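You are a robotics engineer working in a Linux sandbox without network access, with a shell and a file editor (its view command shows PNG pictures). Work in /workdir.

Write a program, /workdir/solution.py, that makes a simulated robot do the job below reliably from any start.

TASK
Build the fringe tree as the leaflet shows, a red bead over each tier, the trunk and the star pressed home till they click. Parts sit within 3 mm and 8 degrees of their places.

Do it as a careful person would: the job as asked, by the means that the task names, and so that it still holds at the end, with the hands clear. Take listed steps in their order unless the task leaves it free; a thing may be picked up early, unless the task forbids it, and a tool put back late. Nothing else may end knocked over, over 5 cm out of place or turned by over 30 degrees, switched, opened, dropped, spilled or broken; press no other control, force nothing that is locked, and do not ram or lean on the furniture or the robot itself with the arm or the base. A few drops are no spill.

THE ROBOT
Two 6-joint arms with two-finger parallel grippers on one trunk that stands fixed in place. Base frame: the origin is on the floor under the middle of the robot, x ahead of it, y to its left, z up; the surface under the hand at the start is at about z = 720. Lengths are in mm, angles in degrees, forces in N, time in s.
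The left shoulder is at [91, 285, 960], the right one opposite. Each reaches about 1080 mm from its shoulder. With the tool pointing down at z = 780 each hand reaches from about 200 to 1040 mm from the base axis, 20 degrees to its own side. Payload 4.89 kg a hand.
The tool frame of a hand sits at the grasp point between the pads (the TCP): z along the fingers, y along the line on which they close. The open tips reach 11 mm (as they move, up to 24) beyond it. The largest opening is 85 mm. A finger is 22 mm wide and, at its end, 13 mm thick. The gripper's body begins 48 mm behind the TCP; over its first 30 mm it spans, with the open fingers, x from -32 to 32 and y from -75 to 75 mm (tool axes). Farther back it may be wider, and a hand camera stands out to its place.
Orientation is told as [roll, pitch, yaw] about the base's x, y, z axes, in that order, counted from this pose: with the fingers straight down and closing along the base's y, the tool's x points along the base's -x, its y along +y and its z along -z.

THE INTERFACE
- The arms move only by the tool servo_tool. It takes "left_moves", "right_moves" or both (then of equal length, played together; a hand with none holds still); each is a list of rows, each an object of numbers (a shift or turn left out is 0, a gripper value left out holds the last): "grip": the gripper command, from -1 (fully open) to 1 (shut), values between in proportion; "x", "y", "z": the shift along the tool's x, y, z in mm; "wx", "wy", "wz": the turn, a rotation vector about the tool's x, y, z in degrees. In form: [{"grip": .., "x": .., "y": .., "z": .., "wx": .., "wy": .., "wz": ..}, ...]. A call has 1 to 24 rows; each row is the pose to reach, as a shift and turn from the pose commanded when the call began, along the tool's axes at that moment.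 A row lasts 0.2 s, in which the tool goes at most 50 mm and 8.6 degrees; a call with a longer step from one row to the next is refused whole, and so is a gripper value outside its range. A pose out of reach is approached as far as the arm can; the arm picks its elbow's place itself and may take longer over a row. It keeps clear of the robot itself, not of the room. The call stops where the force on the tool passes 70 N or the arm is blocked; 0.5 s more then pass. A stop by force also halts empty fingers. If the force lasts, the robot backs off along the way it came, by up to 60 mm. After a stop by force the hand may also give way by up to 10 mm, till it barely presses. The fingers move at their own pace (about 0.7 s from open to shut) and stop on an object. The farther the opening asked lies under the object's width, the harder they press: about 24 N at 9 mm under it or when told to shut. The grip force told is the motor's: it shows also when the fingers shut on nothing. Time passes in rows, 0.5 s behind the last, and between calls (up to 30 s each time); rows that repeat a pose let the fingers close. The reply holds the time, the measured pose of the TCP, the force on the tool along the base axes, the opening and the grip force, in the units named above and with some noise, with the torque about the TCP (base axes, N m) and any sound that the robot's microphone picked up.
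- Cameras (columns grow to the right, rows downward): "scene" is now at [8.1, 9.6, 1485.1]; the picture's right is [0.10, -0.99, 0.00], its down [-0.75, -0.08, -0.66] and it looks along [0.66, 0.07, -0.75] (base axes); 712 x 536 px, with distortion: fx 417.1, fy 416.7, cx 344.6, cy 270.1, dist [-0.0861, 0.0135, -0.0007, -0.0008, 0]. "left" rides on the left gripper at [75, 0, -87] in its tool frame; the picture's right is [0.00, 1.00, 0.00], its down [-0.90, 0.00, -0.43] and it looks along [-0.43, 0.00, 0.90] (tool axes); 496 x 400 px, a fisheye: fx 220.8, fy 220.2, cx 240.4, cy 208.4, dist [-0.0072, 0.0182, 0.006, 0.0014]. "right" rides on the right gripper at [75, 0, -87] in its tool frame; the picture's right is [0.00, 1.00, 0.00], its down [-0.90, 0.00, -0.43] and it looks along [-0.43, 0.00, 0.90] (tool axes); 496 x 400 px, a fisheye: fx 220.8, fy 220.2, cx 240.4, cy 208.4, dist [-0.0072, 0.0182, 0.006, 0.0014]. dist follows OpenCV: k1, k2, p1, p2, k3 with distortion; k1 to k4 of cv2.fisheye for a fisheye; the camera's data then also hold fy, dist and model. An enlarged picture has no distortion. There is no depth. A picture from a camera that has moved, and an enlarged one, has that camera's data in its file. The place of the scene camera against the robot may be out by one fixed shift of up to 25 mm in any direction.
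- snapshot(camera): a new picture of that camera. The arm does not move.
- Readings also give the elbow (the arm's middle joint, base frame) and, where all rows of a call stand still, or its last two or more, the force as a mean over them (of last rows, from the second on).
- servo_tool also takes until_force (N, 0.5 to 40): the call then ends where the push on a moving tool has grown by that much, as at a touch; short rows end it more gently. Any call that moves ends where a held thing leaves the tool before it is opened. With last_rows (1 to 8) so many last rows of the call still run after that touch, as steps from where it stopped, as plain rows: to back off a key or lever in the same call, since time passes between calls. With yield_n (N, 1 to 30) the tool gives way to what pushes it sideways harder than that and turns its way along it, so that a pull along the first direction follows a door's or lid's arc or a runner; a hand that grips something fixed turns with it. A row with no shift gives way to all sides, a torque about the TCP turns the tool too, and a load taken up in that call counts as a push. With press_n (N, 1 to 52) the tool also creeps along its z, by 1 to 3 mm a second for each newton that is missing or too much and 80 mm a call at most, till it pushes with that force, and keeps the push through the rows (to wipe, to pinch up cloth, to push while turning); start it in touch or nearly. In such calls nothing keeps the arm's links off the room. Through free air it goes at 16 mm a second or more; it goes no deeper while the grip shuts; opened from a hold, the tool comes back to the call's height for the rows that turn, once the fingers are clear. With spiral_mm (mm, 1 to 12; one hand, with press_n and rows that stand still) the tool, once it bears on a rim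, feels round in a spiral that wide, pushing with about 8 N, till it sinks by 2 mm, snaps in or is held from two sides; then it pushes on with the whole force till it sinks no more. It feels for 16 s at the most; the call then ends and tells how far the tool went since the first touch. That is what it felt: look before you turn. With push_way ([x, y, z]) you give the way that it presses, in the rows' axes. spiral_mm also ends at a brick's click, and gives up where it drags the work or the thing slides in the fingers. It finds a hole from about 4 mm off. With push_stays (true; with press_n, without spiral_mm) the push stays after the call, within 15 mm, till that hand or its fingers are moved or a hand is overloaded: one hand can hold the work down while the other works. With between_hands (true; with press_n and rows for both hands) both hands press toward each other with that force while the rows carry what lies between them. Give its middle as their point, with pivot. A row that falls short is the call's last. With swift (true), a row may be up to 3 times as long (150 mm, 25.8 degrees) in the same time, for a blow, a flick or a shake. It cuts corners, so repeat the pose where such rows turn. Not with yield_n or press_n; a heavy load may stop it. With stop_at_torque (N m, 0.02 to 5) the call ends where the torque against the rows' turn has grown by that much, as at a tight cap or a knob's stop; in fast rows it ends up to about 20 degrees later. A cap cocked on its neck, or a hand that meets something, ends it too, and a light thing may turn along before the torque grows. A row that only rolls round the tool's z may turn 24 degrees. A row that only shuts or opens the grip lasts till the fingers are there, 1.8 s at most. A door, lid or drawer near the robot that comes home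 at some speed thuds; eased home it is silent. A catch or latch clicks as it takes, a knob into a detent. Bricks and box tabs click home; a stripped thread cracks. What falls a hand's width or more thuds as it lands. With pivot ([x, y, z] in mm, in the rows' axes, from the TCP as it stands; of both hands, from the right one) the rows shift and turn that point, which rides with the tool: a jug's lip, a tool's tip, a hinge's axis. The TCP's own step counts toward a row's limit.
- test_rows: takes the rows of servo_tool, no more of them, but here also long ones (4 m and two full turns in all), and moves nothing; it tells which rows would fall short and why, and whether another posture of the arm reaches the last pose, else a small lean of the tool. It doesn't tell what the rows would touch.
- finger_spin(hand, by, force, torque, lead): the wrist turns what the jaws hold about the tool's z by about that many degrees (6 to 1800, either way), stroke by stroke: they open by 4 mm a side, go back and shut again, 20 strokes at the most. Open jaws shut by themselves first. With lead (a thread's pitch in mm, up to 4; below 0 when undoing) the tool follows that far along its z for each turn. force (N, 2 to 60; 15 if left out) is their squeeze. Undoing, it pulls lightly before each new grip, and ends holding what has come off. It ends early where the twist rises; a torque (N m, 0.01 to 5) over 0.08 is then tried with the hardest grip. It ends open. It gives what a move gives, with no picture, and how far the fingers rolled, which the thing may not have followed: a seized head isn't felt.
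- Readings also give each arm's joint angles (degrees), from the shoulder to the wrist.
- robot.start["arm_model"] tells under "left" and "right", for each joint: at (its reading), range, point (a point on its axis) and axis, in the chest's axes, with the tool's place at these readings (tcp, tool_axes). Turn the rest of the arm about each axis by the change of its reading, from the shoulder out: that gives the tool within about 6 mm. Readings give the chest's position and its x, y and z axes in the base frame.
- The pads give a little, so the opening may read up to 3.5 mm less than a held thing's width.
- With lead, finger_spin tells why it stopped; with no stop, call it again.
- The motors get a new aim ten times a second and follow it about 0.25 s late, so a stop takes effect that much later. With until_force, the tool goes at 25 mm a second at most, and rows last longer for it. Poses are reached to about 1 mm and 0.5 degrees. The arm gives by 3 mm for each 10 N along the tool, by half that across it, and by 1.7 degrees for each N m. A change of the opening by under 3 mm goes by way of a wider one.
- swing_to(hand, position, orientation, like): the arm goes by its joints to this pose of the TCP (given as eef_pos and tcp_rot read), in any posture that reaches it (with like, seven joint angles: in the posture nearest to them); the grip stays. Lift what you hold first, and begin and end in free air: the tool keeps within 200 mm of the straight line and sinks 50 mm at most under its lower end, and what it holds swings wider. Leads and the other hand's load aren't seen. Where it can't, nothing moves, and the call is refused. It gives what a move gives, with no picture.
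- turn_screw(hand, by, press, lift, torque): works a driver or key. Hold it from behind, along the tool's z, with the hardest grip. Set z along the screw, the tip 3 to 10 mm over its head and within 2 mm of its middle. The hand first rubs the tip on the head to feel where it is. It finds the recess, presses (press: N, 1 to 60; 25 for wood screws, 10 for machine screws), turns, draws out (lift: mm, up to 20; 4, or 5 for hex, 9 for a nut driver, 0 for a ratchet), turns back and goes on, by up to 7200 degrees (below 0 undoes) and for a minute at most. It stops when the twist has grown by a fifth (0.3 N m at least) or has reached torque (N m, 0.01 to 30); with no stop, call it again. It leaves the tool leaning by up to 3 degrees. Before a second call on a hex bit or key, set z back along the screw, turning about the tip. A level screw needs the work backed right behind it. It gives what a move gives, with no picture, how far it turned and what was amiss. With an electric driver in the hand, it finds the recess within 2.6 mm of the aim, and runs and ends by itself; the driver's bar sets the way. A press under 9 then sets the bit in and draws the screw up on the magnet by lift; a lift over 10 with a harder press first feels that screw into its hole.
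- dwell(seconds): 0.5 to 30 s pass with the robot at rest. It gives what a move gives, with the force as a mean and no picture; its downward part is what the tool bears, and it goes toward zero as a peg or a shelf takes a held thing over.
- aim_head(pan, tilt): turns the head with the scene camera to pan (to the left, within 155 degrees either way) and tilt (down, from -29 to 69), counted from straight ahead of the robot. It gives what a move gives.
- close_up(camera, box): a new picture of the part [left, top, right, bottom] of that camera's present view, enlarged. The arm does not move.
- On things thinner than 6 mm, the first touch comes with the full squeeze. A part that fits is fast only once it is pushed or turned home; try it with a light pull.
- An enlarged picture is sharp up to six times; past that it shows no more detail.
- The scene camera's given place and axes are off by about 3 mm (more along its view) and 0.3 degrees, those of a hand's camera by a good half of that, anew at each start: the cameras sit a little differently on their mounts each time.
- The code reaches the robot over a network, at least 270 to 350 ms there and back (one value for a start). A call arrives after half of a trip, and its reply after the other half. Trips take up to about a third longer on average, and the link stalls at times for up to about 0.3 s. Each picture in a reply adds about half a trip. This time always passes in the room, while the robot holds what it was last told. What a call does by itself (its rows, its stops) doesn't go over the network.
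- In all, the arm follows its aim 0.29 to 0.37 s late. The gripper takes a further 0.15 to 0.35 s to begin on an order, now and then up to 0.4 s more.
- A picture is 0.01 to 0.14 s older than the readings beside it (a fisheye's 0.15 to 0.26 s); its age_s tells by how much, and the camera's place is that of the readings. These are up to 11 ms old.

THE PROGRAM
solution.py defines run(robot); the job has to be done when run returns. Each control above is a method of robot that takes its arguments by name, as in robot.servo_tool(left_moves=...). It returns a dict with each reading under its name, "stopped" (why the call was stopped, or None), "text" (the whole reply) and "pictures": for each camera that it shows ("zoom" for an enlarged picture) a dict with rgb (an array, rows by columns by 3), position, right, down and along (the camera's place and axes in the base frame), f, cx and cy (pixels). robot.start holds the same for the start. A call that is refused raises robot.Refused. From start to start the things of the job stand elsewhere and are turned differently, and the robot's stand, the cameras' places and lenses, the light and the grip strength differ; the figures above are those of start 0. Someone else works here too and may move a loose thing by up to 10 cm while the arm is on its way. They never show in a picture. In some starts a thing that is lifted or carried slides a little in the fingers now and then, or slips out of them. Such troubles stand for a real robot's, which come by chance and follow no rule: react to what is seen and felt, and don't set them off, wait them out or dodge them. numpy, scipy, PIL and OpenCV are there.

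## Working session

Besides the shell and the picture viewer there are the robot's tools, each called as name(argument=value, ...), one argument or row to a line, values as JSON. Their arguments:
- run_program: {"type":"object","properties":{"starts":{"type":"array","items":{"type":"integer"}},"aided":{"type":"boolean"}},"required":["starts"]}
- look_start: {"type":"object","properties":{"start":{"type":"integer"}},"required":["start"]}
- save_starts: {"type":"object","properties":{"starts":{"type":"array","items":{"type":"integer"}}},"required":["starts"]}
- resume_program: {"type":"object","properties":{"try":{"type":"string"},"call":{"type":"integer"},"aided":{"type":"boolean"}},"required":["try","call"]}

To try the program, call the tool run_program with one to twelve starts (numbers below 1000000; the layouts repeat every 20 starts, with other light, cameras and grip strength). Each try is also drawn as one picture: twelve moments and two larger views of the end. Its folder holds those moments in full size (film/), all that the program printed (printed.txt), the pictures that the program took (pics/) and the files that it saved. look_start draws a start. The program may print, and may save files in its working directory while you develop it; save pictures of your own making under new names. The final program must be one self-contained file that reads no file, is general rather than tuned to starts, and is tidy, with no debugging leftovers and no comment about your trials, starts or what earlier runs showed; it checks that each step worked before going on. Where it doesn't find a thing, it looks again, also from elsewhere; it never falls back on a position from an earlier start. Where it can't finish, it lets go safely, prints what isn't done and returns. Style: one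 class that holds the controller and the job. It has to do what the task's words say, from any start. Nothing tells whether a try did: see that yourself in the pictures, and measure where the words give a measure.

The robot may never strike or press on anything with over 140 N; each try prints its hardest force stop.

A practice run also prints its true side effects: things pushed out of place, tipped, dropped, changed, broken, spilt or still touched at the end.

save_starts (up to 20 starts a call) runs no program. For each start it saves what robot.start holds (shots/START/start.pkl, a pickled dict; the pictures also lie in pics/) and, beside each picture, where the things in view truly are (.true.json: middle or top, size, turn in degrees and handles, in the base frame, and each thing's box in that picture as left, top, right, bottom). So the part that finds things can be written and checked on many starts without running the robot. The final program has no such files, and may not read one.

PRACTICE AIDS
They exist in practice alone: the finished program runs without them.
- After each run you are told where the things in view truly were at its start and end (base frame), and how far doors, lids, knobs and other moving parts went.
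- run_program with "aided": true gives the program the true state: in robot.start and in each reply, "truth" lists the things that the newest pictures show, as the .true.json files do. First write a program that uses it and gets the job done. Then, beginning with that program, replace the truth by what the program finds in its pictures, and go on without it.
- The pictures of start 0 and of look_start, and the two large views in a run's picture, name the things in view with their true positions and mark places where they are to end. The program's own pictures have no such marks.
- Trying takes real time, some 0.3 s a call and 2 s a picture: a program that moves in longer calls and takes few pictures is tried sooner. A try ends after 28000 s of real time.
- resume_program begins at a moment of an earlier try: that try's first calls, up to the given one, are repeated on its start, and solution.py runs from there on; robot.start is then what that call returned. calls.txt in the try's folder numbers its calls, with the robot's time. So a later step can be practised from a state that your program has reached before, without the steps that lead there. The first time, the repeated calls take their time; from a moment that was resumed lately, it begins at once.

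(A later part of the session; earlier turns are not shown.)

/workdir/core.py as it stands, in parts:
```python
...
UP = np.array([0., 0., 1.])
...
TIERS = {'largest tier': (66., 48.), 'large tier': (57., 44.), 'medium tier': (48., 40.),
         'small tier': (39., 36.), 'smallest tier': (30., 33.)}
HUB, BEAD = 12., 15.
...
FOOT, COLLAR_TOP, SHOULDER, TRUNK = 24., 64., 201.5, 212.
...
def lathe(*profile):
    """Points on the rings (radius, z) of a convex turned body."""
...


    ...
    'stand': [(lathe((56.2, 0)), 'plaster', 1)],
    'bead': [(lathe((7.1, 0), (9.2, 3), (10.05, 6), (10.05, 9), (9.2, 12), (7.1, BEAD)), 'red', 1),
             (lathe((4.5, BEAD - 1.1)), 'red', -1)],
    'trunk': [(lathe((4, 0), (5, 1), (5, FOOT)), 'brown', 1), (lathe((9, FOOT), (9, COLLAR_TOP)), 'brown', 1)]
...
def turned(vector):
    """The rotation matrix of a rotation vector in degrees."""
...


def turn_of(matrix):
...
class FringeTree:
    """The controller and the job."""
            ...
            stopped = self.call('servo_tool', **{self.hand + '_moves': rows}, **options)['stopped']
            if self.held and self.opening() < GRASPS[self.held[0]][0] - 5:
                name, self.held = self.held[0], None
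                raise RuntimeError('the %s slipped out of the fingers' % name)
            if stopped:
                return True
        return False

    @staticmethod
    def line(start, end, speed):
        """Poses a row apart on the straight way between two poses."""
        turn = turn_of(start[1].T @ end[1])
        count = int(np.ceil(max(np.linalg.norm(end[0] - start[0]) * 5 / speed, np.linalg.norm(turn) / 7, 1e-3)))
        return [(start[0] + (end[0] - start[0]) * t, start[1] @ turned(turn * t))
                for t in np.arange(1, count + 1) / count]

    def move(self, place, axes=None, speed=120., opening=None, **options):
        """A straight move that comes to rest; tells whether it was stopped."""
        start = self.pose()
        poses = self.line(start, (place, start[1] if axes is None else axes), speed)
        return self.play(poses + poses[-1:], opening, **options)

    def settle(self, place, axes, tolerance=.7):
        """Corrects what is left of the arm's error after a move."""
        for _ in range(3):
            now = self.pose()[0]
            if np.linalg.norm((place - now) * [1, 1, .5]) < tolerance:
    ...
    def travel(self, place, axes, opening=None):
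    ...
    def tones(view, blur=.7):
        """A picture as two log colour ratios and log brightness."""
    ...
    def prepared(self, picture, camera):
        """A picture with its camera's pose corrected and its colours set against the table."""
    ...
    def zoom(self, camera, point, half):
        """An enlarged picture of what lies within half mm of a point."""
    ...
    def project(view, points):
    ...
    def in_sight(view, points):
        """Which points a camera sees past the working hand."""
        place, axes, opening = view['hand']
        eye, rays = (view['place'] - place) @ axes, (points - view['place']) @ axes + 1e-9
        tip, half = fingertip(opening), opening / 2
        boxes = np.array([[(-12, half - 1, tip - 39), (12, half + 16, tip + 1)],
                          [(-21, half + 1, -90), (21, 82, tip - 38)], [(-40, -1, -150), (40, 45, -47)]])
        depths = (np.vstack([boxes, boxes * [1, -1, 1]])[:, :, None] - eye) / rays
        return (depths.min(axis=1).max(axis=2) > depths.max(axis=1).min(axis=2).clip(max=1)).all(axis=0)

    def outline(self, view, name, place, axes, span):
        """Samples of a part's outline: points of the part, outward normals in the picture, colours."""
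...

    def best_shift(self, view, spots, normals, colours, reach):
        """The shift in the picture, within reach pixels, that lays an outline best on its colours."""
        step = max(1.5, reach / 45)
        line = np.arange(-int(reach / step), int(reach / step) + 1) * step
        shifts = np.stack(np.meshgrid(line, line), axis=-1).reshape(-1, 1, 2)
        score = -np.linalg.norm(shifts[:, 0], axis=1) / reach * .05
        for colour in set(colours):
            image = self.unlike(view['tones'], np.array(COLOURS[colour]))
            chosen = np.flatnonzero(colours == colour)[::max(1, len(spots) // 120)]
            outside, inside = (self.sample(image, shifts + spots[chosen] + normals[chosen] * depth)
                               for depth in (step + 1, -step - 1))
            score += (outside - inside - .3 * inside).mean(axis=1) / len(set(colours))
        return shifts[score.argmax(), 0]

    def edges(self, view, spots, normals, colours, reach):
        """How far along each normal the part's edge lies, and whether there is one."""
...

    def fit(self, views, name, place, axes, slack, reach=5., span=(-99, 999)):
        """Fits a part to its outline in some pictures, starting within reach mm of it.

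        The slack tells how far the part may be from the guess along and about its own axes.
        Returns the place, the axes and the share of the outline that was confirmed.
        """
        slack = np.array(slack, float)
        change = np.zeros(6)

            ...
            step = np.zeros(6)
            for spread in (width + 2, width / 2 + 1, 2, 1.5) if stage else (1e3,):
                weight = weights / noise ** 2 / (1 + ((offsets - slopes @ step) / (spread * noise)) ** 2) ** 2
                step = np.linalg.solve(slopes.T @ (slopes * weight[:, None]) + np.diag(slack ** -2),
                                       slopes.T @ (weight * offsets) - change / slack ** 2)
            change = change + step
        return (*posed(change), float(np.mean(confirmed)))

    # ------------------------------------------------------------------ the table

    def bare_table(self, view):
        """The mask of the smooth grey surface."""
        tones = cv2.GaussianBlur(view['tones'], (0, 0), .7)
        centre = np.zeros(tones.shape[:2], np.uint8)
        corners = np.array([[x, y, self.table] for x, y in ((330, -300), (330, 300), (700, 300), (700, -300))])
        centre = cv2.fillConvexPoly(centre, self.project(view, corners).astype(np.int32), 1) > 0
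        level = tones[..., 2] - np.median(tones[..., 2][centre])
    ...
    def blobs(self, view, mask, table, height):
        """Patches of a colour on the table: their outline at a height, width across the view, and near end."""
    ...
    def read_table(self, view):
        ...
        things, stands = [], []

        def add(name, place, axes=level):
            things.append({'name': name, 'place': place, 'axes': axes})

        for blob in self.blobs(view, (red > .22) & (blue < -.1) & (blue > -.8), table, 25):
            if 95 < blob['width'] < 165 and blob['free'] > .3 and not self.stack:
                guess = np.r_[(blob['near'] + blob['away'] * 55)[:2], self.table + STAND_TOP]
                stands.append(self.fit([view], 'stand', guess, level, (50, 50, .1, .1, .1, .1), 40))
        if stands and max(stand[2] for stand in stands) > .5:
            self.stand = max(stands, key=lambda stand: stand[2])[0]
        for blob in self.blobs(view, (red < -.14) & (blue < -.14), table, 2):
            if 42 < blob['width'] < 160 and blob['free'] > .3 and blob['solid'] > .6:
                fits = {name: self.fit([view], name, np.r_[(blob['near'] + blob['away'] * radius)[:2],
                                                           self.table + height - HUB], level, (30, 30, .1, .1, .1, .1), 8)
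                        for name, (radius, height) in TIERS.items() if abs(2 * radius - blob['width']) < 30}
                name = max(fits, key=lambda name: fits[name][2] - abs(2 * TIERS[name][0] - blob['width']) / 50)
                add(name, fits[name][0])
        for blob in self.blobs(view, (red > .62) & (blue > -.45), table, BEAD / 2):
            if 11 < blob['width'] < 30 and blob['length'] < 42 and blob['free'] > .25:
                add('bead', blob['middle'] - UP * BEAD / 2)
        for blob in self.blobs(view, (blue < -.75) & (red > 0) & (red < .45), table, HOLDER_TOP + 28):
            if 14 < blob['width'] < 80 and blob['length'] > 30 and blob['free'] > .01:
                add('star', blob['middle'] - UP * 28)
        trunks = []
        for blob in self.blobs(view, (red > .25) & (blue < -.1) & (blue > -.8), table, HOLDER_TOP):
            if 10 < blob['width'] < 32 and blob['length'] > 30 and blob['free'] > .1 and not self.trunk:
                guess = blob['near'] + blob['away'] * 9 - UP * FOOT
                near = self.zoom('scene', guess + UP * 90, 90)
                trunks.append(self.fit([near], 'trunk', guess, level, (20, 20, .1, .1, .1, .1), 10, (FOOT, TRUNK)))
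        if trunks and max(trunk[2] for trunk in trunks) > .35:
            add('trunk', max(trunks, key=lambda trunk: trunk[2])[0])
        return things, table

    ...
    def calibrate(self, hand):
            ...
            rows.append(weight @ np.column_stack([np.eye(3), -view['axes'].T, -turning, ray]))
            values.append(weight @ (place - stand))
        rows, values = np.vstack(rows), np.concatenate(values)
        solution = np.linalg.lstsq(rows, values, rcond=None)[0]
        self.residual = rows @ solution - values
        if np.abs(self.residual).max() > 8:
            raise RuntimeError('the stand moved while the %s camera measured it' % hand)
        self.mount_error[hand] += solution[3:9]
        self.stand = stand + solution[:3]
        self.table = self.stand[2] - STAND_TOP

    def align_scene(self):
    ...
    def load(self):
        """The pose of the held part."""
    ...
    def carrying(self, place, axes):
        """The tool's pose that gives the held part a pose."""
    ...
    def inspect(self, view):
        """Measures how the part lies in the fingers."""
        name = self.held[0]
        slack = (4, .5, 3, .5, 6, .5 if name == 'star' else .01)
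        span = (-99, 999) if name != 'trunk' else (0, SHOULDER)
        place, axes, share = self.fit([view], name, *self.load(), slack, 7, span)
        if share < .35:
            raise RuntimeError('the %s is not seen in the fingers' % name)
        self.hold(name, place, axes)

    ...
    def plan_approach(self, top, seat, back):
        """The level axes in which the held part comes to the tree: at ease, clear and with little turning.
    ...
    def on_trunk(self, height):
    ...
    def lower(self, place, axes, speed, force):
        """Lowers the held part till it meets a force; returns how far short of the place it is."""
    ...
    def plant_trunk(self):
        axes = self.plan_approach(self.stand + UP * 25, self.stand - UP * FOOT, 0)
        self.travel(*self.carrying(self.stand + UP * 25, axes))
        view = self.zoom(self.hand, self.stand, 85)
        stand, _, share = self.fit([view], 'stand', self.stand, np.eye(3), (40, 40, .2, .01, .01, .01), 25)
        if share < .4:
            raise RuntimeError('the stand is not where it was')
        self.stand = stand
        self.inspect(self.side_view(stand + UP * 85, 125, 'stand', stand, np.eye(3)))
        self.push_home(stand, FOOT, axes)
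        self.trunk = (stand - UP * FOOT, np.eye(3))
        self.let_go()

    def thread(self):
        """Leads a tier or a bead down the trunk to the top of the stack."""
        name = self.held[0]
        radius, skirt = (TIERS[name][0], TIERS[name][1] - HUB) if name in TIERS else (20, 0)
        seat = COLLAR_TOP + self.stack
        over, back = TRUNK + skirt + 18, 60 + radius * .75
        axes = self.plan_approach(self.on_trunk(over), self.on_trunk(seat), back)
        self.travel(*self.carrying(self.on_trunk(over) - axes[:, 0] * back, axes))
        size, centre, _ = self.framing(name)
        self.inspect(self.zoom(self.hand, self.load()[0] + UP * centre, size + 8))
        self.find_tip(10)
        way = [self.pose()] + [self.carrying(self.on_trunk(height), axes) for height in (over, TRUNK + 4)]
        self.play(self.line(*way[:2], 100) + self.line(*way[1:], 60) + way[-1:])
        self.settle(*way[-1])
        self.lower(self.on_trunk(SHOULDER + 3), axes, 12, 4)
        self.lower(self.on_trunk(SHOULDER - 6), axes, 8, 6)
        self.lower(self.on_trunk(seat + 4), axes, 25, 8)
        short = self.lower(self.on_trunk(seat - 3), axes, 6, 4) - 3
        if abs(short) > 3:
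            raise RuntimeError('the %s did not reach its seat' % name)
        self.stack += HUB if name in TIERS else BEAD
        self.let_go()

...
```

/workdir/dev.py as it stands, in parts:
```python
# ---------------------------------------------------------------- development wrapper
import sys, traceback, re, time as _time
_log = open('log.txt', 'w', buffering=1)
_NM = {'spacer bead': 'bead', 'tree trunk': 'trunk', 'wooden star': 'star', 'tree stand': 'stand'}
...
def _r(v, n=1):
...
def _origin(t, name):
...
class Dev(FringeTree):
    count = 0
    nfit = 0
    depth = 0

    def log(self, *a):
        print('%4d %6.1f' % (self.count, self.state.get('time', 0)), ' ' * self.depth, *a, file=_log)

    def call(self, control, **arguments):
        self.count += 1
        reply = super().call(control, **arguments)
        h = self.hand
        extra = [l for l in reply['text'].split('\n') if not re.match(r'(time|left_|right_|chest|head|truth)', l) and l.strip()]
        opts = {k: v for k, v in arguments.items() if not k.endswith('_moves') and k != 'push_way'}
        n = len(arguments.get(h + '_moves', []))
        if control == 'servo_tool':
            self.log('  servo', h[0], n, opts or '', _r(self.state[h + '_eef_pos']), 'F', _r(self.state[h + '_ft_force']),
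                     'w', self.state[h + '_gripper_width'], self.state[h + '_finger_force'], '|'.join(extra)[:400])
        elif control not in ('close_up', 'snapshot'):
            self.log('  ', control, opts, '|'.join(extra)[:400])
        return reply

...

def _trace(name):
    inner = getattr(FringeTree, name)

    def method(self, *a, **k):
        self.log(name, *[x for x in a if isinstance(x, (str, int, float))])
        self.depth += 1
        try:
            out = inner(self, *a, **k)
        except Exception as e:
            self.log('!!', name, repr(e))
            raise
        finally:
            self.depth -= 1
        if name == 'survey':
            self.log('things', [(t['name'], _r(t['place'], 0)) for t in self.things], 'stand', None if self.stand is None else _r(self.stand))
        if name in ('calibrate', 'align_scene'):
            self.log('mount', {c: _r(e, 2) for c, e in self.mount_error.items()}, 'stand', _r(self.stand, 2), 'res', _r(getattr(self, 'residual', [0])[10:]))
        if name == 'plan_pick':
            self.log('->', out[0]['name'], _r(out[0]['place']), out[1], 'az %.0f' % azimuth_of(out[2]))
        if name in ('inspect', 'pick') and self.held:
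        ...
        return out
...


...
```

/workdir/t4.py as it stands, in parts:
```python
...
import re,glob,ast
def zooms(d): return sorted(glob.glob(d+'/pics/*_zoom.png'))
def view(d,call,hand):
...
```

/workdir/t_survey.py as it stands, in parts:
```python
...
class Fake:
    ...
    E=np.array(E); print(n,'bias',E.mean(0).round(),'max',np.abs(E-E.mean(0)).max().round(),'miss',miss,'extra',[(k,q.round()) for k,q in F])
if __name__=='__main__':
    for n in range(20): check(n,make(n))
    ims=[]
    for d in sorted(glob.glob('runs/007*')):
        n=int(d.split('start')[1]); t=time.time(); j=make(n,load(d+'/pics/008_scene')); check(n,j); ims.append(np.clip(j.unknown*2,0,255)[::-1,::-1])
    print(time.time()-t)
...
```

View /tmp/a.png

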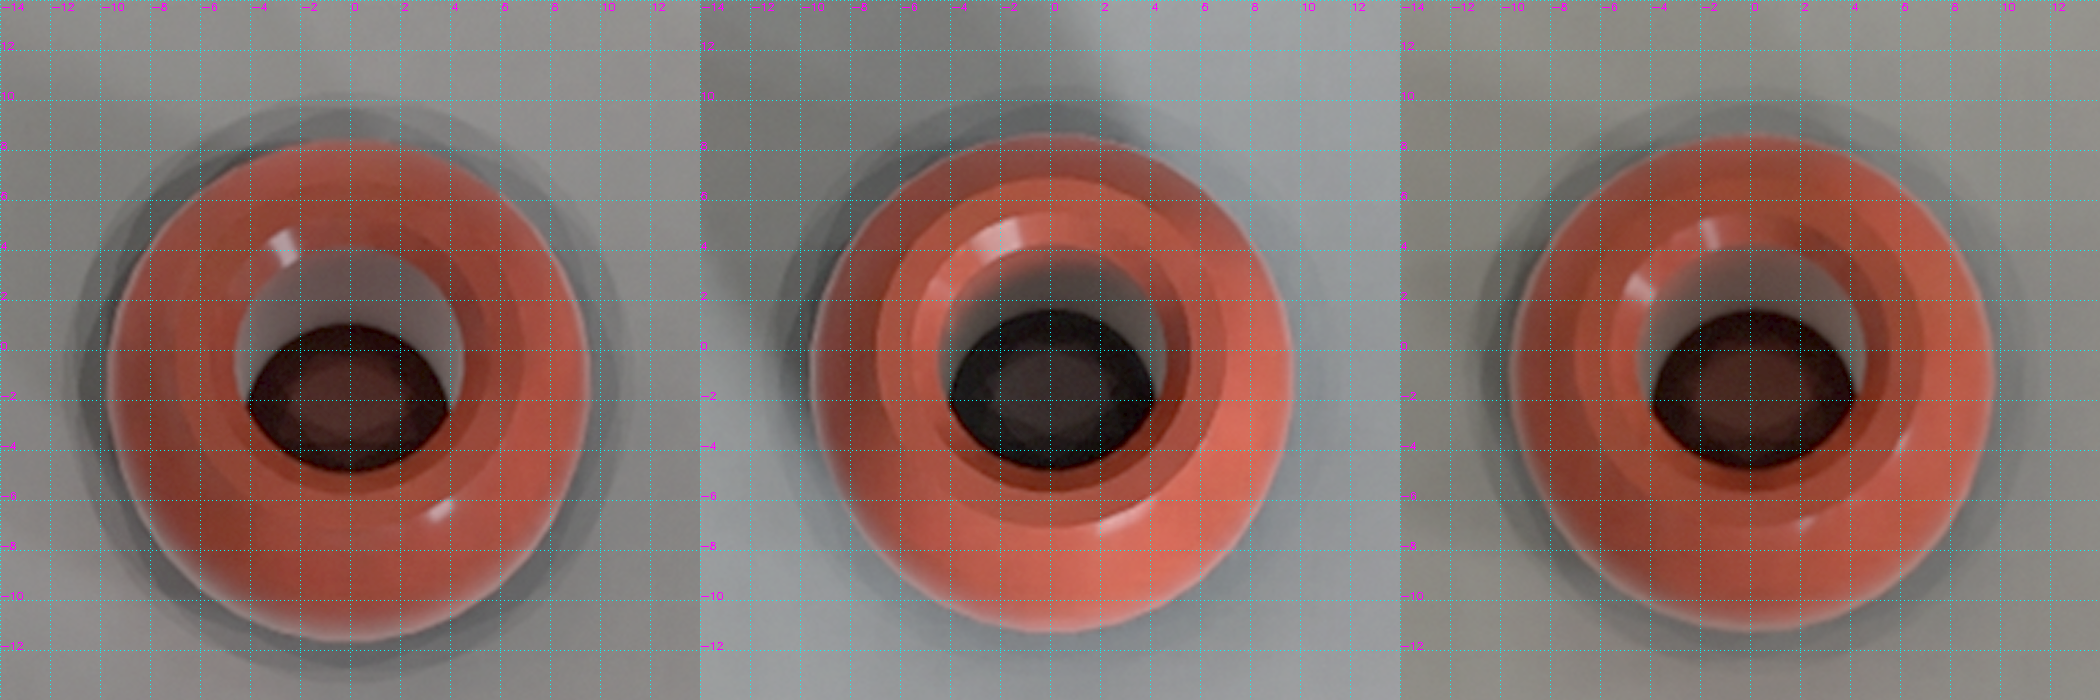

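```bash
cd /workdir && python - <<'EOF'
s=open('core.py').read()
s=s.replace("(lathe((7.1, 0), (9.2, 3), (10.05, 6), (10.05, 9), (9.2, 12), (7.1, BEAD)), 'red', 1)","(lathe((7, 0), (9.2, 2.6), (10.1, 5.8), (10.1, 9.2), (9.2, 12.4), (7, BEAD)), 'red', 1)")
s=s.replace("(lathe((4.5, BEAD - 1.1)), 'red', -1)","(lathe((4.55, BEAD - 1.1)), 'red', -1)")
s=s.replace('''                          [(-21, half + 1, -90), (21, 82, tip - 38)], [(-40, -1, -150), (40, 45, -47)]])
''','''                          [(-20, half, -75), (20, half + 24, tip - 40)],
                          [(-8, half, -75), (8, half + 55, tip - 55)], [(-30, -1, -150), (30, 40, -47)]])
''')
a=s.index("    @staticmethod\n    def unlike"); b=s.index("    def best_shift")
s=s[:a]+'''    @staticmethod
    def unlike(tones, colour):
        """How far tones are from a colour, pale or deep: 0 if they match it, 1 if they are something else."""
        strength = np.hypot(*colour[:2])
        depth = np.clip(tones[..., :2] @ colour[:2] / (strength ** 2 + 1e-6), .75, 1.3)
        distance = np.linalg.norm(tones[..., :2] - depth[..., None] * colour[:2], axis=-1)
        if len(colour) > 2:
            distance = np.hypot(distance, max(.4 - .45 * strength, 0) * (tones[..., 2] - colour[2]))
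        return np.minimum(distance / (.2 + .2 * strength), 1).astype(np.float32)

'''+s[b:]
a=s.index("    def fit(self"); b=s.index("    # ------------------------------------------------------------------ the table")
s=s[:a]+'''    def fit(self, view, name, place, axes, slack, reach=5., span=(-99, 999)):
        """Fits a part to its outline in a picture, starting within reach mm of it.

        The slack tells how far the part may be from the guess along and about its own axes.
        Two more unknowns let the outlines of wood and of fringe look a little fat or lean.
        Returns the place, the axes and the share of the outline that was confirmed.
        """
        slack = np.r_[slack, .12, 1.5]
        change = np.zeros(8)

        def posed(values):
            return place + axes @ values[:3], axes @ turned(values[3:6])

        def pixels(points, values):
            origin, frame = posed(values)
            return self.project(view, origin + points @ frame.T)

        for stage, width in enumerate((0, 10, 6, 4, 3, 3)):
            points, normals, colours = self.outline(view, name, *posed(change), span)
            if len(points) < 8:
                return place, axes, 0.
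            fringe = colours == 'green'
            scale = view['f'] / np.linalg.norm(place + axes @ points.mean(axis=0) - view['place'])
            spots = pixels(points, change)
            slopes = np.column_stack([((pixels(points, change + step) - spots) * normals).sum(axis=1) / .01
                                      for step in np.eye(8)[:6] * .01] + [scale * ~fringe, scale * fringe])
            spots = spots + normals * (slopes[:, 6:] @ change[6:])[:, None]
            noise = np.hypot(.5, scale * np.where(fringe, 1., .1))
            if stage == 0:
                offsets = normals @ self.best_shift(view, spots, normals, colours, max(reach * scale, 3))
                found = np.ones(len(points), bool)
                slopes[:, 3:] = 0
                noise = noise + 2
            else:
                offsets, found = self.edges(view, spots, normals, colours, width * np.clip(scale / 2, .4, 1))
            step = np.zeros(8)
            for spread in (width + 2, width / 2 + 1, 2, 1.5) if stage else (1e3,):
                weight = found / noise ** 2 / (1 + ((offsets - slopes @ step) / (spread * noise)) ** 2) ** 2
                weight = weight / max(1, len(points) / 20)
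                step = np.linalg.solve(slopes.T @ (slopes * weight[:, None]) + np.diag(slack ** -2),
                                       slopes.T @ (weight * offsets) - change / slack ** 2)
            change = change + step
        near = found & (np.abs(offsets) < 2.5 * noise)
        return (*posed(change), float(np.mean([near[colours == colour].mean() for colour in set(colours)])))

'''+s[b:]
s=s.replace("self.fit([view], ","self.fit(view, ").replace("self.fit([near], ","self.fit(near, ")
s=s.replace("slack = (4, .5, 3, .5, 6, .5 if name == 'star' else .01)","slack = (4, .5, 1.5, .5, 5, .5 if name == 'star' else .01)")
s=s.replace('''        axes = self.plan_approach(self.stand + UP * 25, self.stand - UP * FOOT, 0)
        self.travel(*self.carrying(self.stand + UP * 25, axes))
''','''        axes = self.plan_approach(self.stand + UP * 25, self.stand - UP * FOOT, 60)
        self.travel(*self.carrying(self.stand + UP * 25 - axes[:, 0] * 60, axes))
''')
s=s.replace('''        self.stand = stand
        self.inspect(''','''        self.stand = stand
        self.move(*self.carrying(stand + UP * 20, axes), 80)
        self.inspect(''')
s=s.replace("if abs(short) > 3:","if abs(short) > 4.5:").replace("self.lower(self.on_trunk(seat + 4), axes, 25, 8)","self.lower(self.on_trunk(seat + 5), axes, 25, 8)")
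s=s.replace("short = self.lower(self.on_trunk(seat - 3), axes, 6, 4) - 3","short = self.lower(self.on_trunk(seat - 5), axes, 7, 4) - 5")
open('core.py','w').write(s)
d=open('dev.py').read()
a=d.index("    def fit(self"); b=d.index("def _trace")
d=d[:a]+'''    def zoom(self, camera, *a):
        view = super().zoom(camera, *a)
        self.nzoom += 1
        return dict(view, index=self.nzoom, camera=camera)

    def fit(self, view, name, place, axes, *a):
        p, ax, share = super().fit(view, name, place, axes, *a)
        if 'index' not in view:
            return p, ax, share
        self.nfit += 1
        msg = ''
        truth = self.state.get('truth')
        t = None
        if truth:
            truth = truth['things'] if isinstance(truth, dict) else truth
            c = [t for t in truth if _NM.get(t['name'], t['name'].replace(' fringe', '')) == name]
            if c:
                t = min(c, key=lambda t: np.linalg.norm(_origin(t, name) - p))
                msg = 'ERR %s ttilt %s' % (_r(p - _origin(t, name)), t['tilt'])
        caller = sys._getframe(1).f_code.co_name
        self.log('FIT', self.nfit, caller, name, _r(p), 'moved', _r(axes.T @ (p - place)), 'turn', _r(turn_of(axes.T @ ax)), 'share %.2f' % share, msg)
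        with open('fits.pkl', 'ab') as f:
            pickle.dump(dict(view={k: v for k, v in view.items() if k not in ('rgb', 'tones')}, grey=self.grey[view['camera']], n=self.nfit, call=self.count,
                             caller=caller, args=(name, place, axes, *a), out=(p, ax, share), truth=t, origin=None if t is None else _origin(t, name), table=self.table), f)
        return p, ax, share


'''+d[b:]
d=d.replace("import sys,","import pickle, sys,").replace("    nfit = 0\n","    nfit = 0\n    nzoom = -1\n")
d=d.replace("'|'.join(extra)[:400])\n        elif","re.sub(r'stopped in row (\\d+) \\(\\w+ hand\\): the force on the tool changed.*', r'TOUCH \\1', '|'.join(extra))[:400])\n        elif")
open('dev.py','w').write(d)
EOF
cat > fits.py <<'EOF'
import pickle,glob,cv2,sys,numpy as np
from PIL import Image
from core import *
J=FringeTree.__new__(FringeTree)
def records(d):
    out=[]; zs=sorted(glob.glob(d+'/pics/*_zoom.png'))
    try: f=open(d+'/fits.pkl','rb')
    except FileNotFoundError: return out
    while True:
        try: r=pickle.load(f)
        except EOFError: break
        r['dir']=d; r['file']=zs[r['view']['index']] if r['view']['index']<len(zs) else None; out.append(r)
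    return out
def view(r):
    v=dict(r['view']); v['rgb']=np.array(Image.open(r['file']).convert('RGB')); v['tones']=(J.tones(v)-r['grey']).astype('f4'); return v
def draw(r,out=None,w=400):
    v=view(r); p,ax,share=out or r['out']; a=r['args']; span=a[5] if len(a)>5 else (-99,999)
    im=v['rgb'].copy(); pts=J.outline(v,a[0],p,ax,span)[0]
    for u in (J.project(v,p+pts@ax.T) if len(pts) else []): cv2.circle(im,tuple(int(round(x*4)) for x in u),3,(0,255,255),-1,cv2.LINE_AA,2)
    im=cv2.resize(im,(w,w*im.shape[0]//im.shape[1]),interpolation=cv2.INTER_AREA)
    cv2.putText(im,'%s #%d %s %.2f'%(r['dir'].split('/')[-1].replace('start',''),r['n'],a[0],share),(4,14),0,.45,(255,0,255),1,cv2.LINE_AA)
    o=np.zeros((w,w,3),'u1'); o[:im.shape[0]]=im[:w]; return o
def sheet(ims,cols=4,out='/tmp/a.png'):
    ims=list(ims); ims+= [ims[0]*0]*(-len(ims)%cols)
    Image.fromarray(np.vstack([np.hstack(ims[i:i+cols]) for i in range(0,len(ims),cols)])).save(out)
if __name__=='__main__':
    ims=[]
    for a in sys.argv[1:]:
        d,ns=a.split(':'); R={r['n']:r for r in records('runs/'+d.replace('_','_start'))}
        ims+=[draw(R[int(n)]) for n in ns.split(',')]
    sheet(ims,min(4,len(ims)))
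EOF
cat core.py dev.py > solution.py; python t_survey.py 2>&1 | tail -3 | cut -c1-200; sed -i 's/j.park=lambda:None; j.snapshot=lambda c:j.prepared(pic,.scene.); j.survey()/j.park=lambda:None; j.snapshot=lambda c:j.prepared(pic,"scene"); j.zoom=lambda *a:j.prepared(pic,"scene"); j.survey()/' t_survey.py; python t_survey.py | cut -c1-150
```

```text
    reply = getattr(self.robot, control)(**arguments)
            ~~~~~~~^^^^^^^^^^^^^^^^^^^^^
AttributeError: 'Fake' object has no attribute 'close_up'
0 bias [-15.  -5.] max 4.0 miss [] extra []
1 bias [ 6. 12.] max 4.0 miss [] extra []
2 bias [11. -4.] max 7.0 miss [('largest tier', array([ 787., -120.]))] extra [('large tier', array([ 799., -124.]))]
3 bias [4. 3.] max 3.0 miss [] extra []
4 bias [16.  1.] max 3.0 miss [] extra []
5 bias [-12.  -7.] max 3.0 miss [('large tier', array([690., 165.]))] extra [('medium tier', array([680., 158.]))]
6 bias [-5. -5.] max 2.0 miss [] extra []
7 bias [-5. 12.] max 6.0 miss [('largest tier', array([ 850., -139.]))] extra [('large tier', array([ 843., -127.]))]
8 bias [ 6. -4.] max 6.0 miss [('largest tier', array([863., -69.]))] extra [('large tier', array([868., -74.]))]
9 bias [-2.  7.] max 3.0 miss [] extra []
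10 bias [-10. -12.] max 5.0 miss [] extra []
11 bias [ -1. -14.] max 5.0 miss [('large tier', array([735., 218.]))] extra [('medium tier', array([735., 202.]))]
12 bias [-8. 17.] max 4.0 miss [] extra []
13 bias [14.  6.] max 4.0 miss [('largest tier', array([856., -10.])), ('large tier', array([710., 247.])), ('trunk', array([ 758., -243.]))] extra [(
14 bias [-6. -6.] max 4.0 miss [] extra []
15 bias [ 0. 13.] max 3.0 miss [] extra []
16 bias [-13.  13.] max 4.0 miss [('largest tier', array([782., -67.]))] extra [('large tier', array([767., -53.]))]
17 bias [-17. -13.] max 5.0 miss [] extra []
18 bias [-13.   2.] max 3.0 miss [] extra []
19 bias [ 5. -3.] max 2.0 miss [] extra []
0 bias [-14.  -5.] max 3.0 miss [] extra []
1 bias [ 6. 12.] max 3.0 miss [('large tier', array([618., 139.]))] extra [('medium tier', array([626., 151.]))]
10 bias [-10. -12.] max 5.0 miss [('largest tier', array([791.,  -4.]))] extra [('large tier', array([778., -14.]))]
12 bias [-6. 17.] max 3.0 miss [] extra []
16 bias [-13.  13.] max 3.0 miss [('largest tier', array([782., -67.]))] extra [('large tier', array([770., -53.]))]
17 bias [-17. -13.] max 4.0 miss [] extra []
18 bias [-12.   3.] max 3.0 miss [('medium tier', array([791.,  21.]))] extra [('small tier', array([779.,  23.]))]
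2 bias [ 9. -3.] max 6.0 miss [('small tier', array([668., 298.]))] extra [('smallest tier', array([677., 293.]))]
3 bias [4. 3.] max 3.0 miss [('largest tier', array([ 710., -232.])), ('small tier', array([829., -88.]))] extra [('large tier', array([ 717., -229.])
5 bias [-12.  -7.] max 3.0 miss [('largest tier', array([ 753., -125.]))] extra [('large tier', array([ 743., -132.]))]
7 bias [-5. 11.] max 4.0 miss [('medium tier', array([ 570., -190.]))] extra [('small tier', array([ 566., -178.]))]
9 bias [-2.  7.] max 3.0 miss [('large tier', array([621., 256.]))] extra [('medium tier', array([620., 264.]))]
2.7702972888946533
```

```bash
cd /workdir && cat > t5.py <<'EOF'
from t_survey import *
cases=[(n,None) for n in range(20)]+[(int(d.split('start')[1]),load(d+'/pics/008_scene')) for d in sorted(glob.glob('runs/007*'))]
E={k:[] for k in TIERS}
for n,pic in cases:
    j=FringeTree(Fake(n)); v=j.prepared(pic or j.lenses['scene'],'scene')
    red,blue=v['tones'][...,0],v['tones'][...,1]; table=j.bare_table(v)
    B=list(j.blobs(v,(red < -.14) & (blue < -.14), table, 2))
    for t in truth(n):
        nm=t['name'].replace(' fringe','')
        if nm in TIERS:
            b=min(B,key=lambda b:np.linalg.norm(b['middle'][:2]-t['centre'][:2])+abs(b['width']-t['size'][0]))
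            E[nm].append(b['width']-2*TIERS[nm][0])
for k,e in E.items(): print(k,np.round(np.sort(e)).astype(int))
EOF
python t5.py
```

```text
largest tier [-11 -10 -10 -10 -10  -9  -9  -9  -9  -9  -9  -9  -9  -9  -8  -8  -8  -8
  -8  -8  -8  -8  -8  -8  -8  -7  -7  -7  -6  -6  -6  -5]
large tier [-10 -10  -9  -9  -9  -9  -9  -8  -8  -8  -8  -8  -8  -8  -8  -7  -7  -7
  -7  -7  -7  -7  -7  -7  -7  -7  -7  -6  -6  -5  -5  -4]
medium tier [-8 -8 -8 -8 -7 -7 -7 -7 -7 -7 -7 -6 -6 -6 -6 -6 -6 -6 -6 -6 -6 -6 -6 -6
 -5 -5 -5 -5 -5 -5 -5 -5]
small tier [-8 -7 -7 -7 -7 -7 -6 -6 -6 -6 -6 -6 -6 -6 -6 -5 -5 -5 -5 -5 -5 -5 -5 -5
 -5 -5 -5 -5 -4 -4 -4 -4]
smallest tier [-7 -6 -5 -4 -4 -4 -4 -4 -4 -4 -4 -4 -4 -4 -4 -3 -3 -3 -3 -3 -3 -3 -3 -3
 -3 -3 -3 -2 -2 -2 -2 -1]
```

```bash
cd /workdir && python - <<'EOF'
s=open('core.py').read()
a=s.index("                fits = {name: self.fit(view, name"); b=s.index("        for blob in self.blobs(view, (red > .62)")
s=s[:a]+'''                name = min(TIERS, key=lambda name: abs(1.87 * TIERS[name][0] - blob['width']))
                radius, height = TIERS[name]
                guess = np.r_[(blob['near'] + blob['away'] * radius)[:2], self.table + height - HUB]
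                add(name, self.fit(view, name, guess, level, (30, 30, .1, .1, .1, .1), 8)[0])
'''+s[b:]
open('core.py','w').write(s)
EOF
cat core.py dev.py > solution.py; python t_survey.py | cut -c1-150 | grep -v 'miss \[\] extra \[\]'
```

```text
13 bias [14.  6.] max 4.0 miss [('trunk', array([ 758., -243.]))] extra []
1.3624789714813232
```

run_program(
  starts=[0,1,2,4,5],
  aided=true,
)

```text
start 0: the program ran to its end; ended at 583 s after 267 calls; force stops 0; side effects: none; picture: runs/012_start0/film.png
truly, at the start (base frame, mm): tree stand middle [543.0, 151.0, 743.0], turned 165.0 degrees; largest fringe tier middle [713.0, 34.0, 744.0], turned 86.0 degrees; spacer bead middle [562.0, 281.0, 727.0], turned -162.0 degrees; large fringe tier middle [723.0, 221.0, 742.0], turned 47.0 degrees; spacer bead middle [437.0, 297.0, 727.0], turned 3.0 degrees; medium fringe tier middle [453.0, -21.0, 740.0], turned -76.0 degrees; spacer bead middle [753.0, 436.0, 727.0], turned -37.0 degrees; small fringe tier middle [635.0, 418.0, 738.0], turned 132.0 degrees; spacer bead middle [524.0, 406.0, 727.0], turned 92.0 degrees; smallest fringe tier middle [401.0, -136.0, 736.0], turned -179.0 degrees; spacer bead middle [513.0, 351.0, 727.0], turned 69.0 degrees; tree trunk middle [826.0, -186.0, 832.0], turned -64.0 degrees; wooden star middle [754.0, -221.0, 779.0], turned -64.0 degrees; blue cord arch middle [665.0, 621.0, 770.0], turned 0.0 degrees; green cord arch middle [665.0, 665.0, 784.0], turned 0.0 degrees; orange cord arch middle [665.0, 709.0, 798.0], turned 0.0 degrees
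truly, at the end (base frame, mm): tree stand middle [542.0, 152.0, 743.0], turned 165.0 degrees; largest fringe tier middle [542.0, 153.0, 794.0], turned 87.0 degrees; spacer bead middle [542.0, 152.0, 880.0], turned -146.0 degrees; large fringe tier middle [542.0, 152.0, 823.0], turned 46.0 degrees; spacer bead middle [542.0, 152.0, 933.0], turned 4.0 degrees; medium fringe tier middle [542.0, 153.0, 852.0], turned -76.0 degrees; spacer bead middle [542.0, 152.0, 907.0], turned -94.0 degrees; small fringe tier middle [542.0, 152.0, 881.0], turned 103.0 degrees; spacer bead middle [542.0, 153.0, 826.0], turned 63.0 degrees; smallest fringe tier middle [543.0, 152.0, 910.0], turned -179.0 degrees; spacer bead middle [542.0, 152.0, 853.0], turned 73.0 degrees; tree trunk middle [542.0, 152.0, 848.0], turned 16.0 degrees; wooden star middle [542.0, 152.0, 973.0], turned 110.0 degrees; orange cord arch middle [665.0, 709.0, 798.0], turned 0.0 degrees; green cord arch middle [665.0, 665.0, 784.0], turned 0.0 degrees; blue cord arch middle [665.0, 621.0, 770.0], turned 0.0 degrees

start 1: the program ran to its end; ended at 474 s after 211 calls; force stops 0; side effects: none; picture: runs/012_start1/film.png
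truly, at the start (base frame, mm): tree stand middle [582.0, -63.0, 743.0], turned -172.0 degrees; largest fringe tier middle [865.0, -71.0, 744.0], turned 62.0 degrees; spacer bead middle [522.0, 124.0, 727.0], turned -34.0 degrees; large fringe tier middle [618.0, 139.0, 742.0], turned -172.0 degrees; spacer bead middle [465.0, 69.0, 727.0], turned -37.0 degrees; medium fringe tier middle [336.0, -102.0, 740.0], turned -14.0 degrees; spacer bead middle [500.0, 301.0, 727.0], turned -133.0 degrees; small fringe tier middle [682.0, 301.0, 738.0], turned -172.0 degrees; spacer bead middle [483.0, 200.0, 727.0], turned -14.0 degrees; smallest fringe tier middle [473.0, -219.0, 736.0], turned 21.0 degrees; spacer bead middle [462.0, 135.0, 727.0], turned 65.0 degrees; tree trunk middle [656.0, -308.0, 832.0], turned -97.0 degrees; wooden star middle [576.0, -298.0, 779.0], turned -97.0 degrees; trunk holder middle [616.0, -303.0, 740.0], turned -97.0 degrees; tree leaflet middle [879.0, 260.0, 853.0], turned -90.0 degrees; blue cord arch middle [615.0, 521.0, 770.0], turned 0.0 degrees
truly, at the end (base frame, mm): tree stand middle [581.0, -62.0, 743.0], turned -172.0 degrees; largest fringe tier middle [582.0, -62.0, 794.0], turned 61.0 degrees; spacer bead middle [581.0, -62.0, 907.0], turned -36.0 degrees; large fringe tier middle [581.0, -62.0, 823.0], turned -173.0 degrees; spacer bead middle [465.0, 69.0, 727.0], turned -37.0 degrees; medium fringe tier middle [581.0, -62.0, 852.0], turned -14.0 degrees; spacer bead middle [581.0, -63.0, 853.0], turned -136.0 degrees; small fringe tier middle [581.0, -63.0, 881.0], turned 157.0 degrees; spacer bead middle [581.0, -62.0, 826.0], turned -13.0 degrees; smallest fringe tier middle [473.0, -219.0, 736.0], turned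 21.0 degrees; spacer bead middle [581.0, -62.0, 880.0], turned 76.0 degrees; tree trunk middle [581.0, -62.0, 848.0], turned -37.0 degrees; wooden star middle [576.0, -298.0, 779.0], turned -98.0 degrees; orange cord arch middle [615.0, 609.0, 798.0], turned 0.0 degrees; green cord arch middle [615.0, 565.0, 784.0], turned 0.0 degrees; blue cord arch middle [615.0, 521.0, 770.0], turned 0.0 degrees
there is no free way for the left arm
there is no free way for the left arm
there is no free way for the left arm
^^^^^^^^^^^^^^^^^^^^^^^^^^^
  File "solution.py", line 239, in travel
    poses = self.route(place, axes, 130 if self.held else 210)
  File "solution.py", line 236, in route
    raise RuntimeError('there is no free way for the %s arm' % self.hand)
RuntimeError: there is no free way for the left arm

start 2: the program ran to its end; ended at 602 s after 257 calls; force stops 0; side effects: none; picture: runs/012_start2/film.png
truly, at the start (base frame, mm): tree stand middle [533.0, 101.0, 743.0], turned 72.0 degrees; largest fringe tier middle [787.0, -120.0, 744.0], turned -97.0 degrees; spacer bead middle [769.0, -16.0, 727.0], turned -29.0 degrees; large fringe tier middle [719.0, 140.0, 742.0], turned 41.0 degrees; spacer bead middle [743.0, 397.0, 727.0], turned 159.0 degrees; medium fringe tier middle [613.0, -143.0, 740.0], turned 132.0 degrees; spacer bead middle [658.0, -40.0, 727.0], turned -145.0 degrees; small fringe tier middle [668.0, 298.0, 738.0], turned -174.0 degrees; spacer bead middle [471.0, 223.0, 727.0], turned 26.0 degrees; smallest fringe tier middle [425.0, -246.0, 736.0], turned -98.0 degrees; spacer bead middle [553.0, 371.0, 727.0], turned 46.0 degrees; tree trunk middle [666.0, -330.0, 832.0], turned -56.0 degrees; wooden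 star middle [600.0, -376.0, 779.0], turned -56.0 degrees; trunk holder middle [633.0, -353.0, 740.0], turned -56.0 degrees; tree leaflet middle [929.0, 260.0, 853.0], turned -90.0 degrees; blue cord arch middle [665.0, 521.0, 770.0], turned 0.0 degrees
truly, at the end (base frame, mm): tree stand middle [534.0, 101.0, 743.0], turned 72.0 degrees; largest fringe tier middle [533.0, 101.0, 794.0], turned -97.0 degrees; spacer bead middle [534.0, 101.0, 853.0], turned -25.0 degrees; large fringe tier middle [534.0, 101.0, 823.0], turned 42.0 degrees; spacer bead middle [533.0, 100.0, 933.0], turned 169.0 degrees; medium fringe tier middle [533.0, 101.0, 852.0], turned 132.0 degrees; spacer bead middle [533.0, 100.0, 880.0], turned -160.0 degrees; small fringe tier middle [533.0, 100.0, 881.0], turned 155.0 degrees; spacer bead middle [534.0, 101.0, 826.0], turned 34.0 degrees; smallest fringe tier middle [533.0, 101.0, 910.0], turned -98.0 degrees; spacer bead middle [533.0, 101.0, 907.0], turned -3.0 degrees; tree trunk middle [534.0, 101.0, 848.0], turned -65.0 degrees; wooden star middle [534.0, 101.0, 973.0], turned 100.0 degrees; orange cord arch middle [665.0, 609.0, 798.0], turned 0.0 degrees; green cord arch middle [665.0, 565.0, 784.0], turned 0.0 degrees; blue cord arch middle [665.0, 521.0, 770.0], turned 0.0 degrees

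start 4: the program ran to its end; ended at 593 s after 261 calls; force stops 0; side effects: none; picture: runs/012_start4/film.png
truly, at the start (base frame, mm): tree stand middle [525.0, -56.0, 743.0], turned -87.0 degrees; largest fringe tier middle [720.0, -182.0, 744.0], turned -15.0 degrees; spacer bead middle [412.0, 75.0, 727.0], turned -26.0 degrees; large fringe tier middle [622.0, 115.0, 742.0], turned 122.0 degrees; spacer bead middle [685.0, -19.0, 727.0], turned -165.0 degrees; medium fringe tier middle [560.0, -202.0, 740.0], turned 179.0 degrees; spacer bead middle [371.0, -239.0, 727.0], turned 28.0 degrees; small fringe tier middle [627.0, 298.0, 738.0], turned 134.0 degrees; spacer bead middle [467.0, 256.0, 727.0], turned -25.0 degrees; smallest fringe tier middle [365.0, -34.0, 736.0], turned 168.0 degrees; spacer bead middle [357.0, 106.0, 727.0], turned -113.0 degrees; tree trunk middle [642.0, -337.0, 832.0], turned -95.0 degrees; wooden star middle [562.0, -329.0, 779.0], turned -95.0 degrees; trunk holder middle [602.0, -333.0, 740.0], turned -95.0 degrees; tree leaflet middle [831.0, 202.0, 853.0], turned -90.0 degrees; blue cord arch middle [565.0, 471.0, 770.0], turned 0.0 degrees
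truly, at the end (base frame, mm): tree stand middle [525.0, -57.0, 743.0], turned -87.0 degrees; largest fringe tier middle [525.0, -57.0, 794.0], turned -15.0 degrees; spacer bead middle [525.0, -57.0, 880.0], turned -24.0 degrees; large fringe tier middle [525.0, -57.0, 823.0], turned 102.0 degrees; spacer bead middle [524.0, -57.0, 933.0], turned -163.0 degrees; medium fringe tier middle [524.0, -57.0, 852.0], turned 150.0 degrees; spacer bead middle [525.0, -57.0, 826.0], turned 40.0 degrees; small fringe tier middle [524.0, -57.0, 881.0], turned 95.0 degrees; spacer bead middle [524.0, -56.0, 907.0], turned -25.0 degrees; smallest fringe tier middle [525.0, -57.0, 910.0], turned 169.0 degrees; spacer bead middle [525.0, -57.0, 853.0], turned -125.0 degrees; tree trunk middle [525.0, -57.0, 848.0], turned -125.0 degrees; wooden star middle [525.0, -57.0, 973.0], turned -100.0 degrees; orange cord arch middle [565.0, 559.0, 798.0], turned 0.0 degrees; green cord arch middle [565.0, 515.0, 784.0], turned 0.0 degrees; blue cord arch middle [565.0, 471.0, 770.0], turned 0.0 degrees

start 5: the program ran to its end; ended at 538 s after 237 calls; force stops 0; side effects: none; picture: runs/012_start5/film.png
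truly, at the start (base frame, mm): tree stand middle [563.0, -60.0, 743.0], turned -175.0 degrees; largest fringe tier middle [753.0, -125.0, 744.0], turned 133.0 degrees; spacer bead middle [510.0, 407.0, 727.0], turned 156.0 degrees; large fringe tier middle [690.0, 165.0, 742.0], turned 113.0 degrees; spacer bead middle [582.0, 218.0, 727.0], turned -93.0 degrees; medium fringe tier middle [498.0, -342.0, 740.0], turned 92.0 degrees; spacer bead middle [585.0, 72.0, 727.0], turned -108.0 degrees; small fringe tier middle [742.0, 336.0, 738.0], turned -108.0 degrees; spacer bead middle [671.0, 35.0, 727.0], turned -34.0 degrees; smallest fringe tier middle [626.0, -426.0, 736.0], turned -125.0 degrees; spacer bead middle [593.0, 370.0, 727.0], turned 93.0 degrees; tree trunk middle [709.0, -276.0, 832.0], turned -64.0 degrees; wooden star middle [637.0, -311.0, 779.0], turned -64.0 degrees; trunk holder middle [673.0, -293.0, 740.0], turned -64.0 degrees; tree leaflet middle [929.0, 260.0, 853.0], turned -90.0 degrees
truly, at the end (base frame, mm): tree stand middle [563.0, -59.0, 743.0], turned -175.0 degrees; largest fringe tier middle [563.0, -60.0, 794.0], turned 133.0 degrees; spacer bead middle [563.0, -60.0, 933.0], turned 156.0 degrees; large fringe tier middle [563.0, -59.0, 823.0], turned 114.0 degrees; spacer bead middle [563.0, -59.0, 826.0], turned -93.0 degrees; medium fringe tier middle [564.0, -59.0, 852.0], turned 93.0 degrees; spacer bead middle [563.0, -60.0, 853.0], turned -107.0 degrees; small fringe tier middle [563.0, -60.0, 881.0], turned -148.0 degrees; spacer bead middle [563.0, -59.0, 880.0], turned -33.0 degrees; smallest fringe tier middle [564.0, -60.0, 910.0], turned -106.0 degrees; spacer bead middle [563.0, -59.0, 907.0], turned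 52.0 degrees; tree trunk middle [563.0, -59.0, 848.0], turned -85.0 degrees; wooden star middle [637.0, -311.0, 779.0], turned -64.0 degrees; orange cord arch middle [665.0, 609.0, 798.0], turned 0.0 degrees; green cord arch middle [665.0, 565.0, 784.0], turned 0.0 degrees; blue cord arch middle [665.0, 521.0, 770.0], turned 0.0 degrees
no arm can get at the star
no arm can get at the star
no arm can get at the star
oose(name))
                        ~~~~~~~~~~~~~~^^^^^^^^^^^^^^^^^^
  File "solution.py", line 1086, in method
    out = inner(self, *a, **k)
  File "solution.py", line 772, in plan_pick
    raise RuntimeError('no arm can get at the %s' % things[0]['name'])
RuntimeError: no arm can get at the star
```

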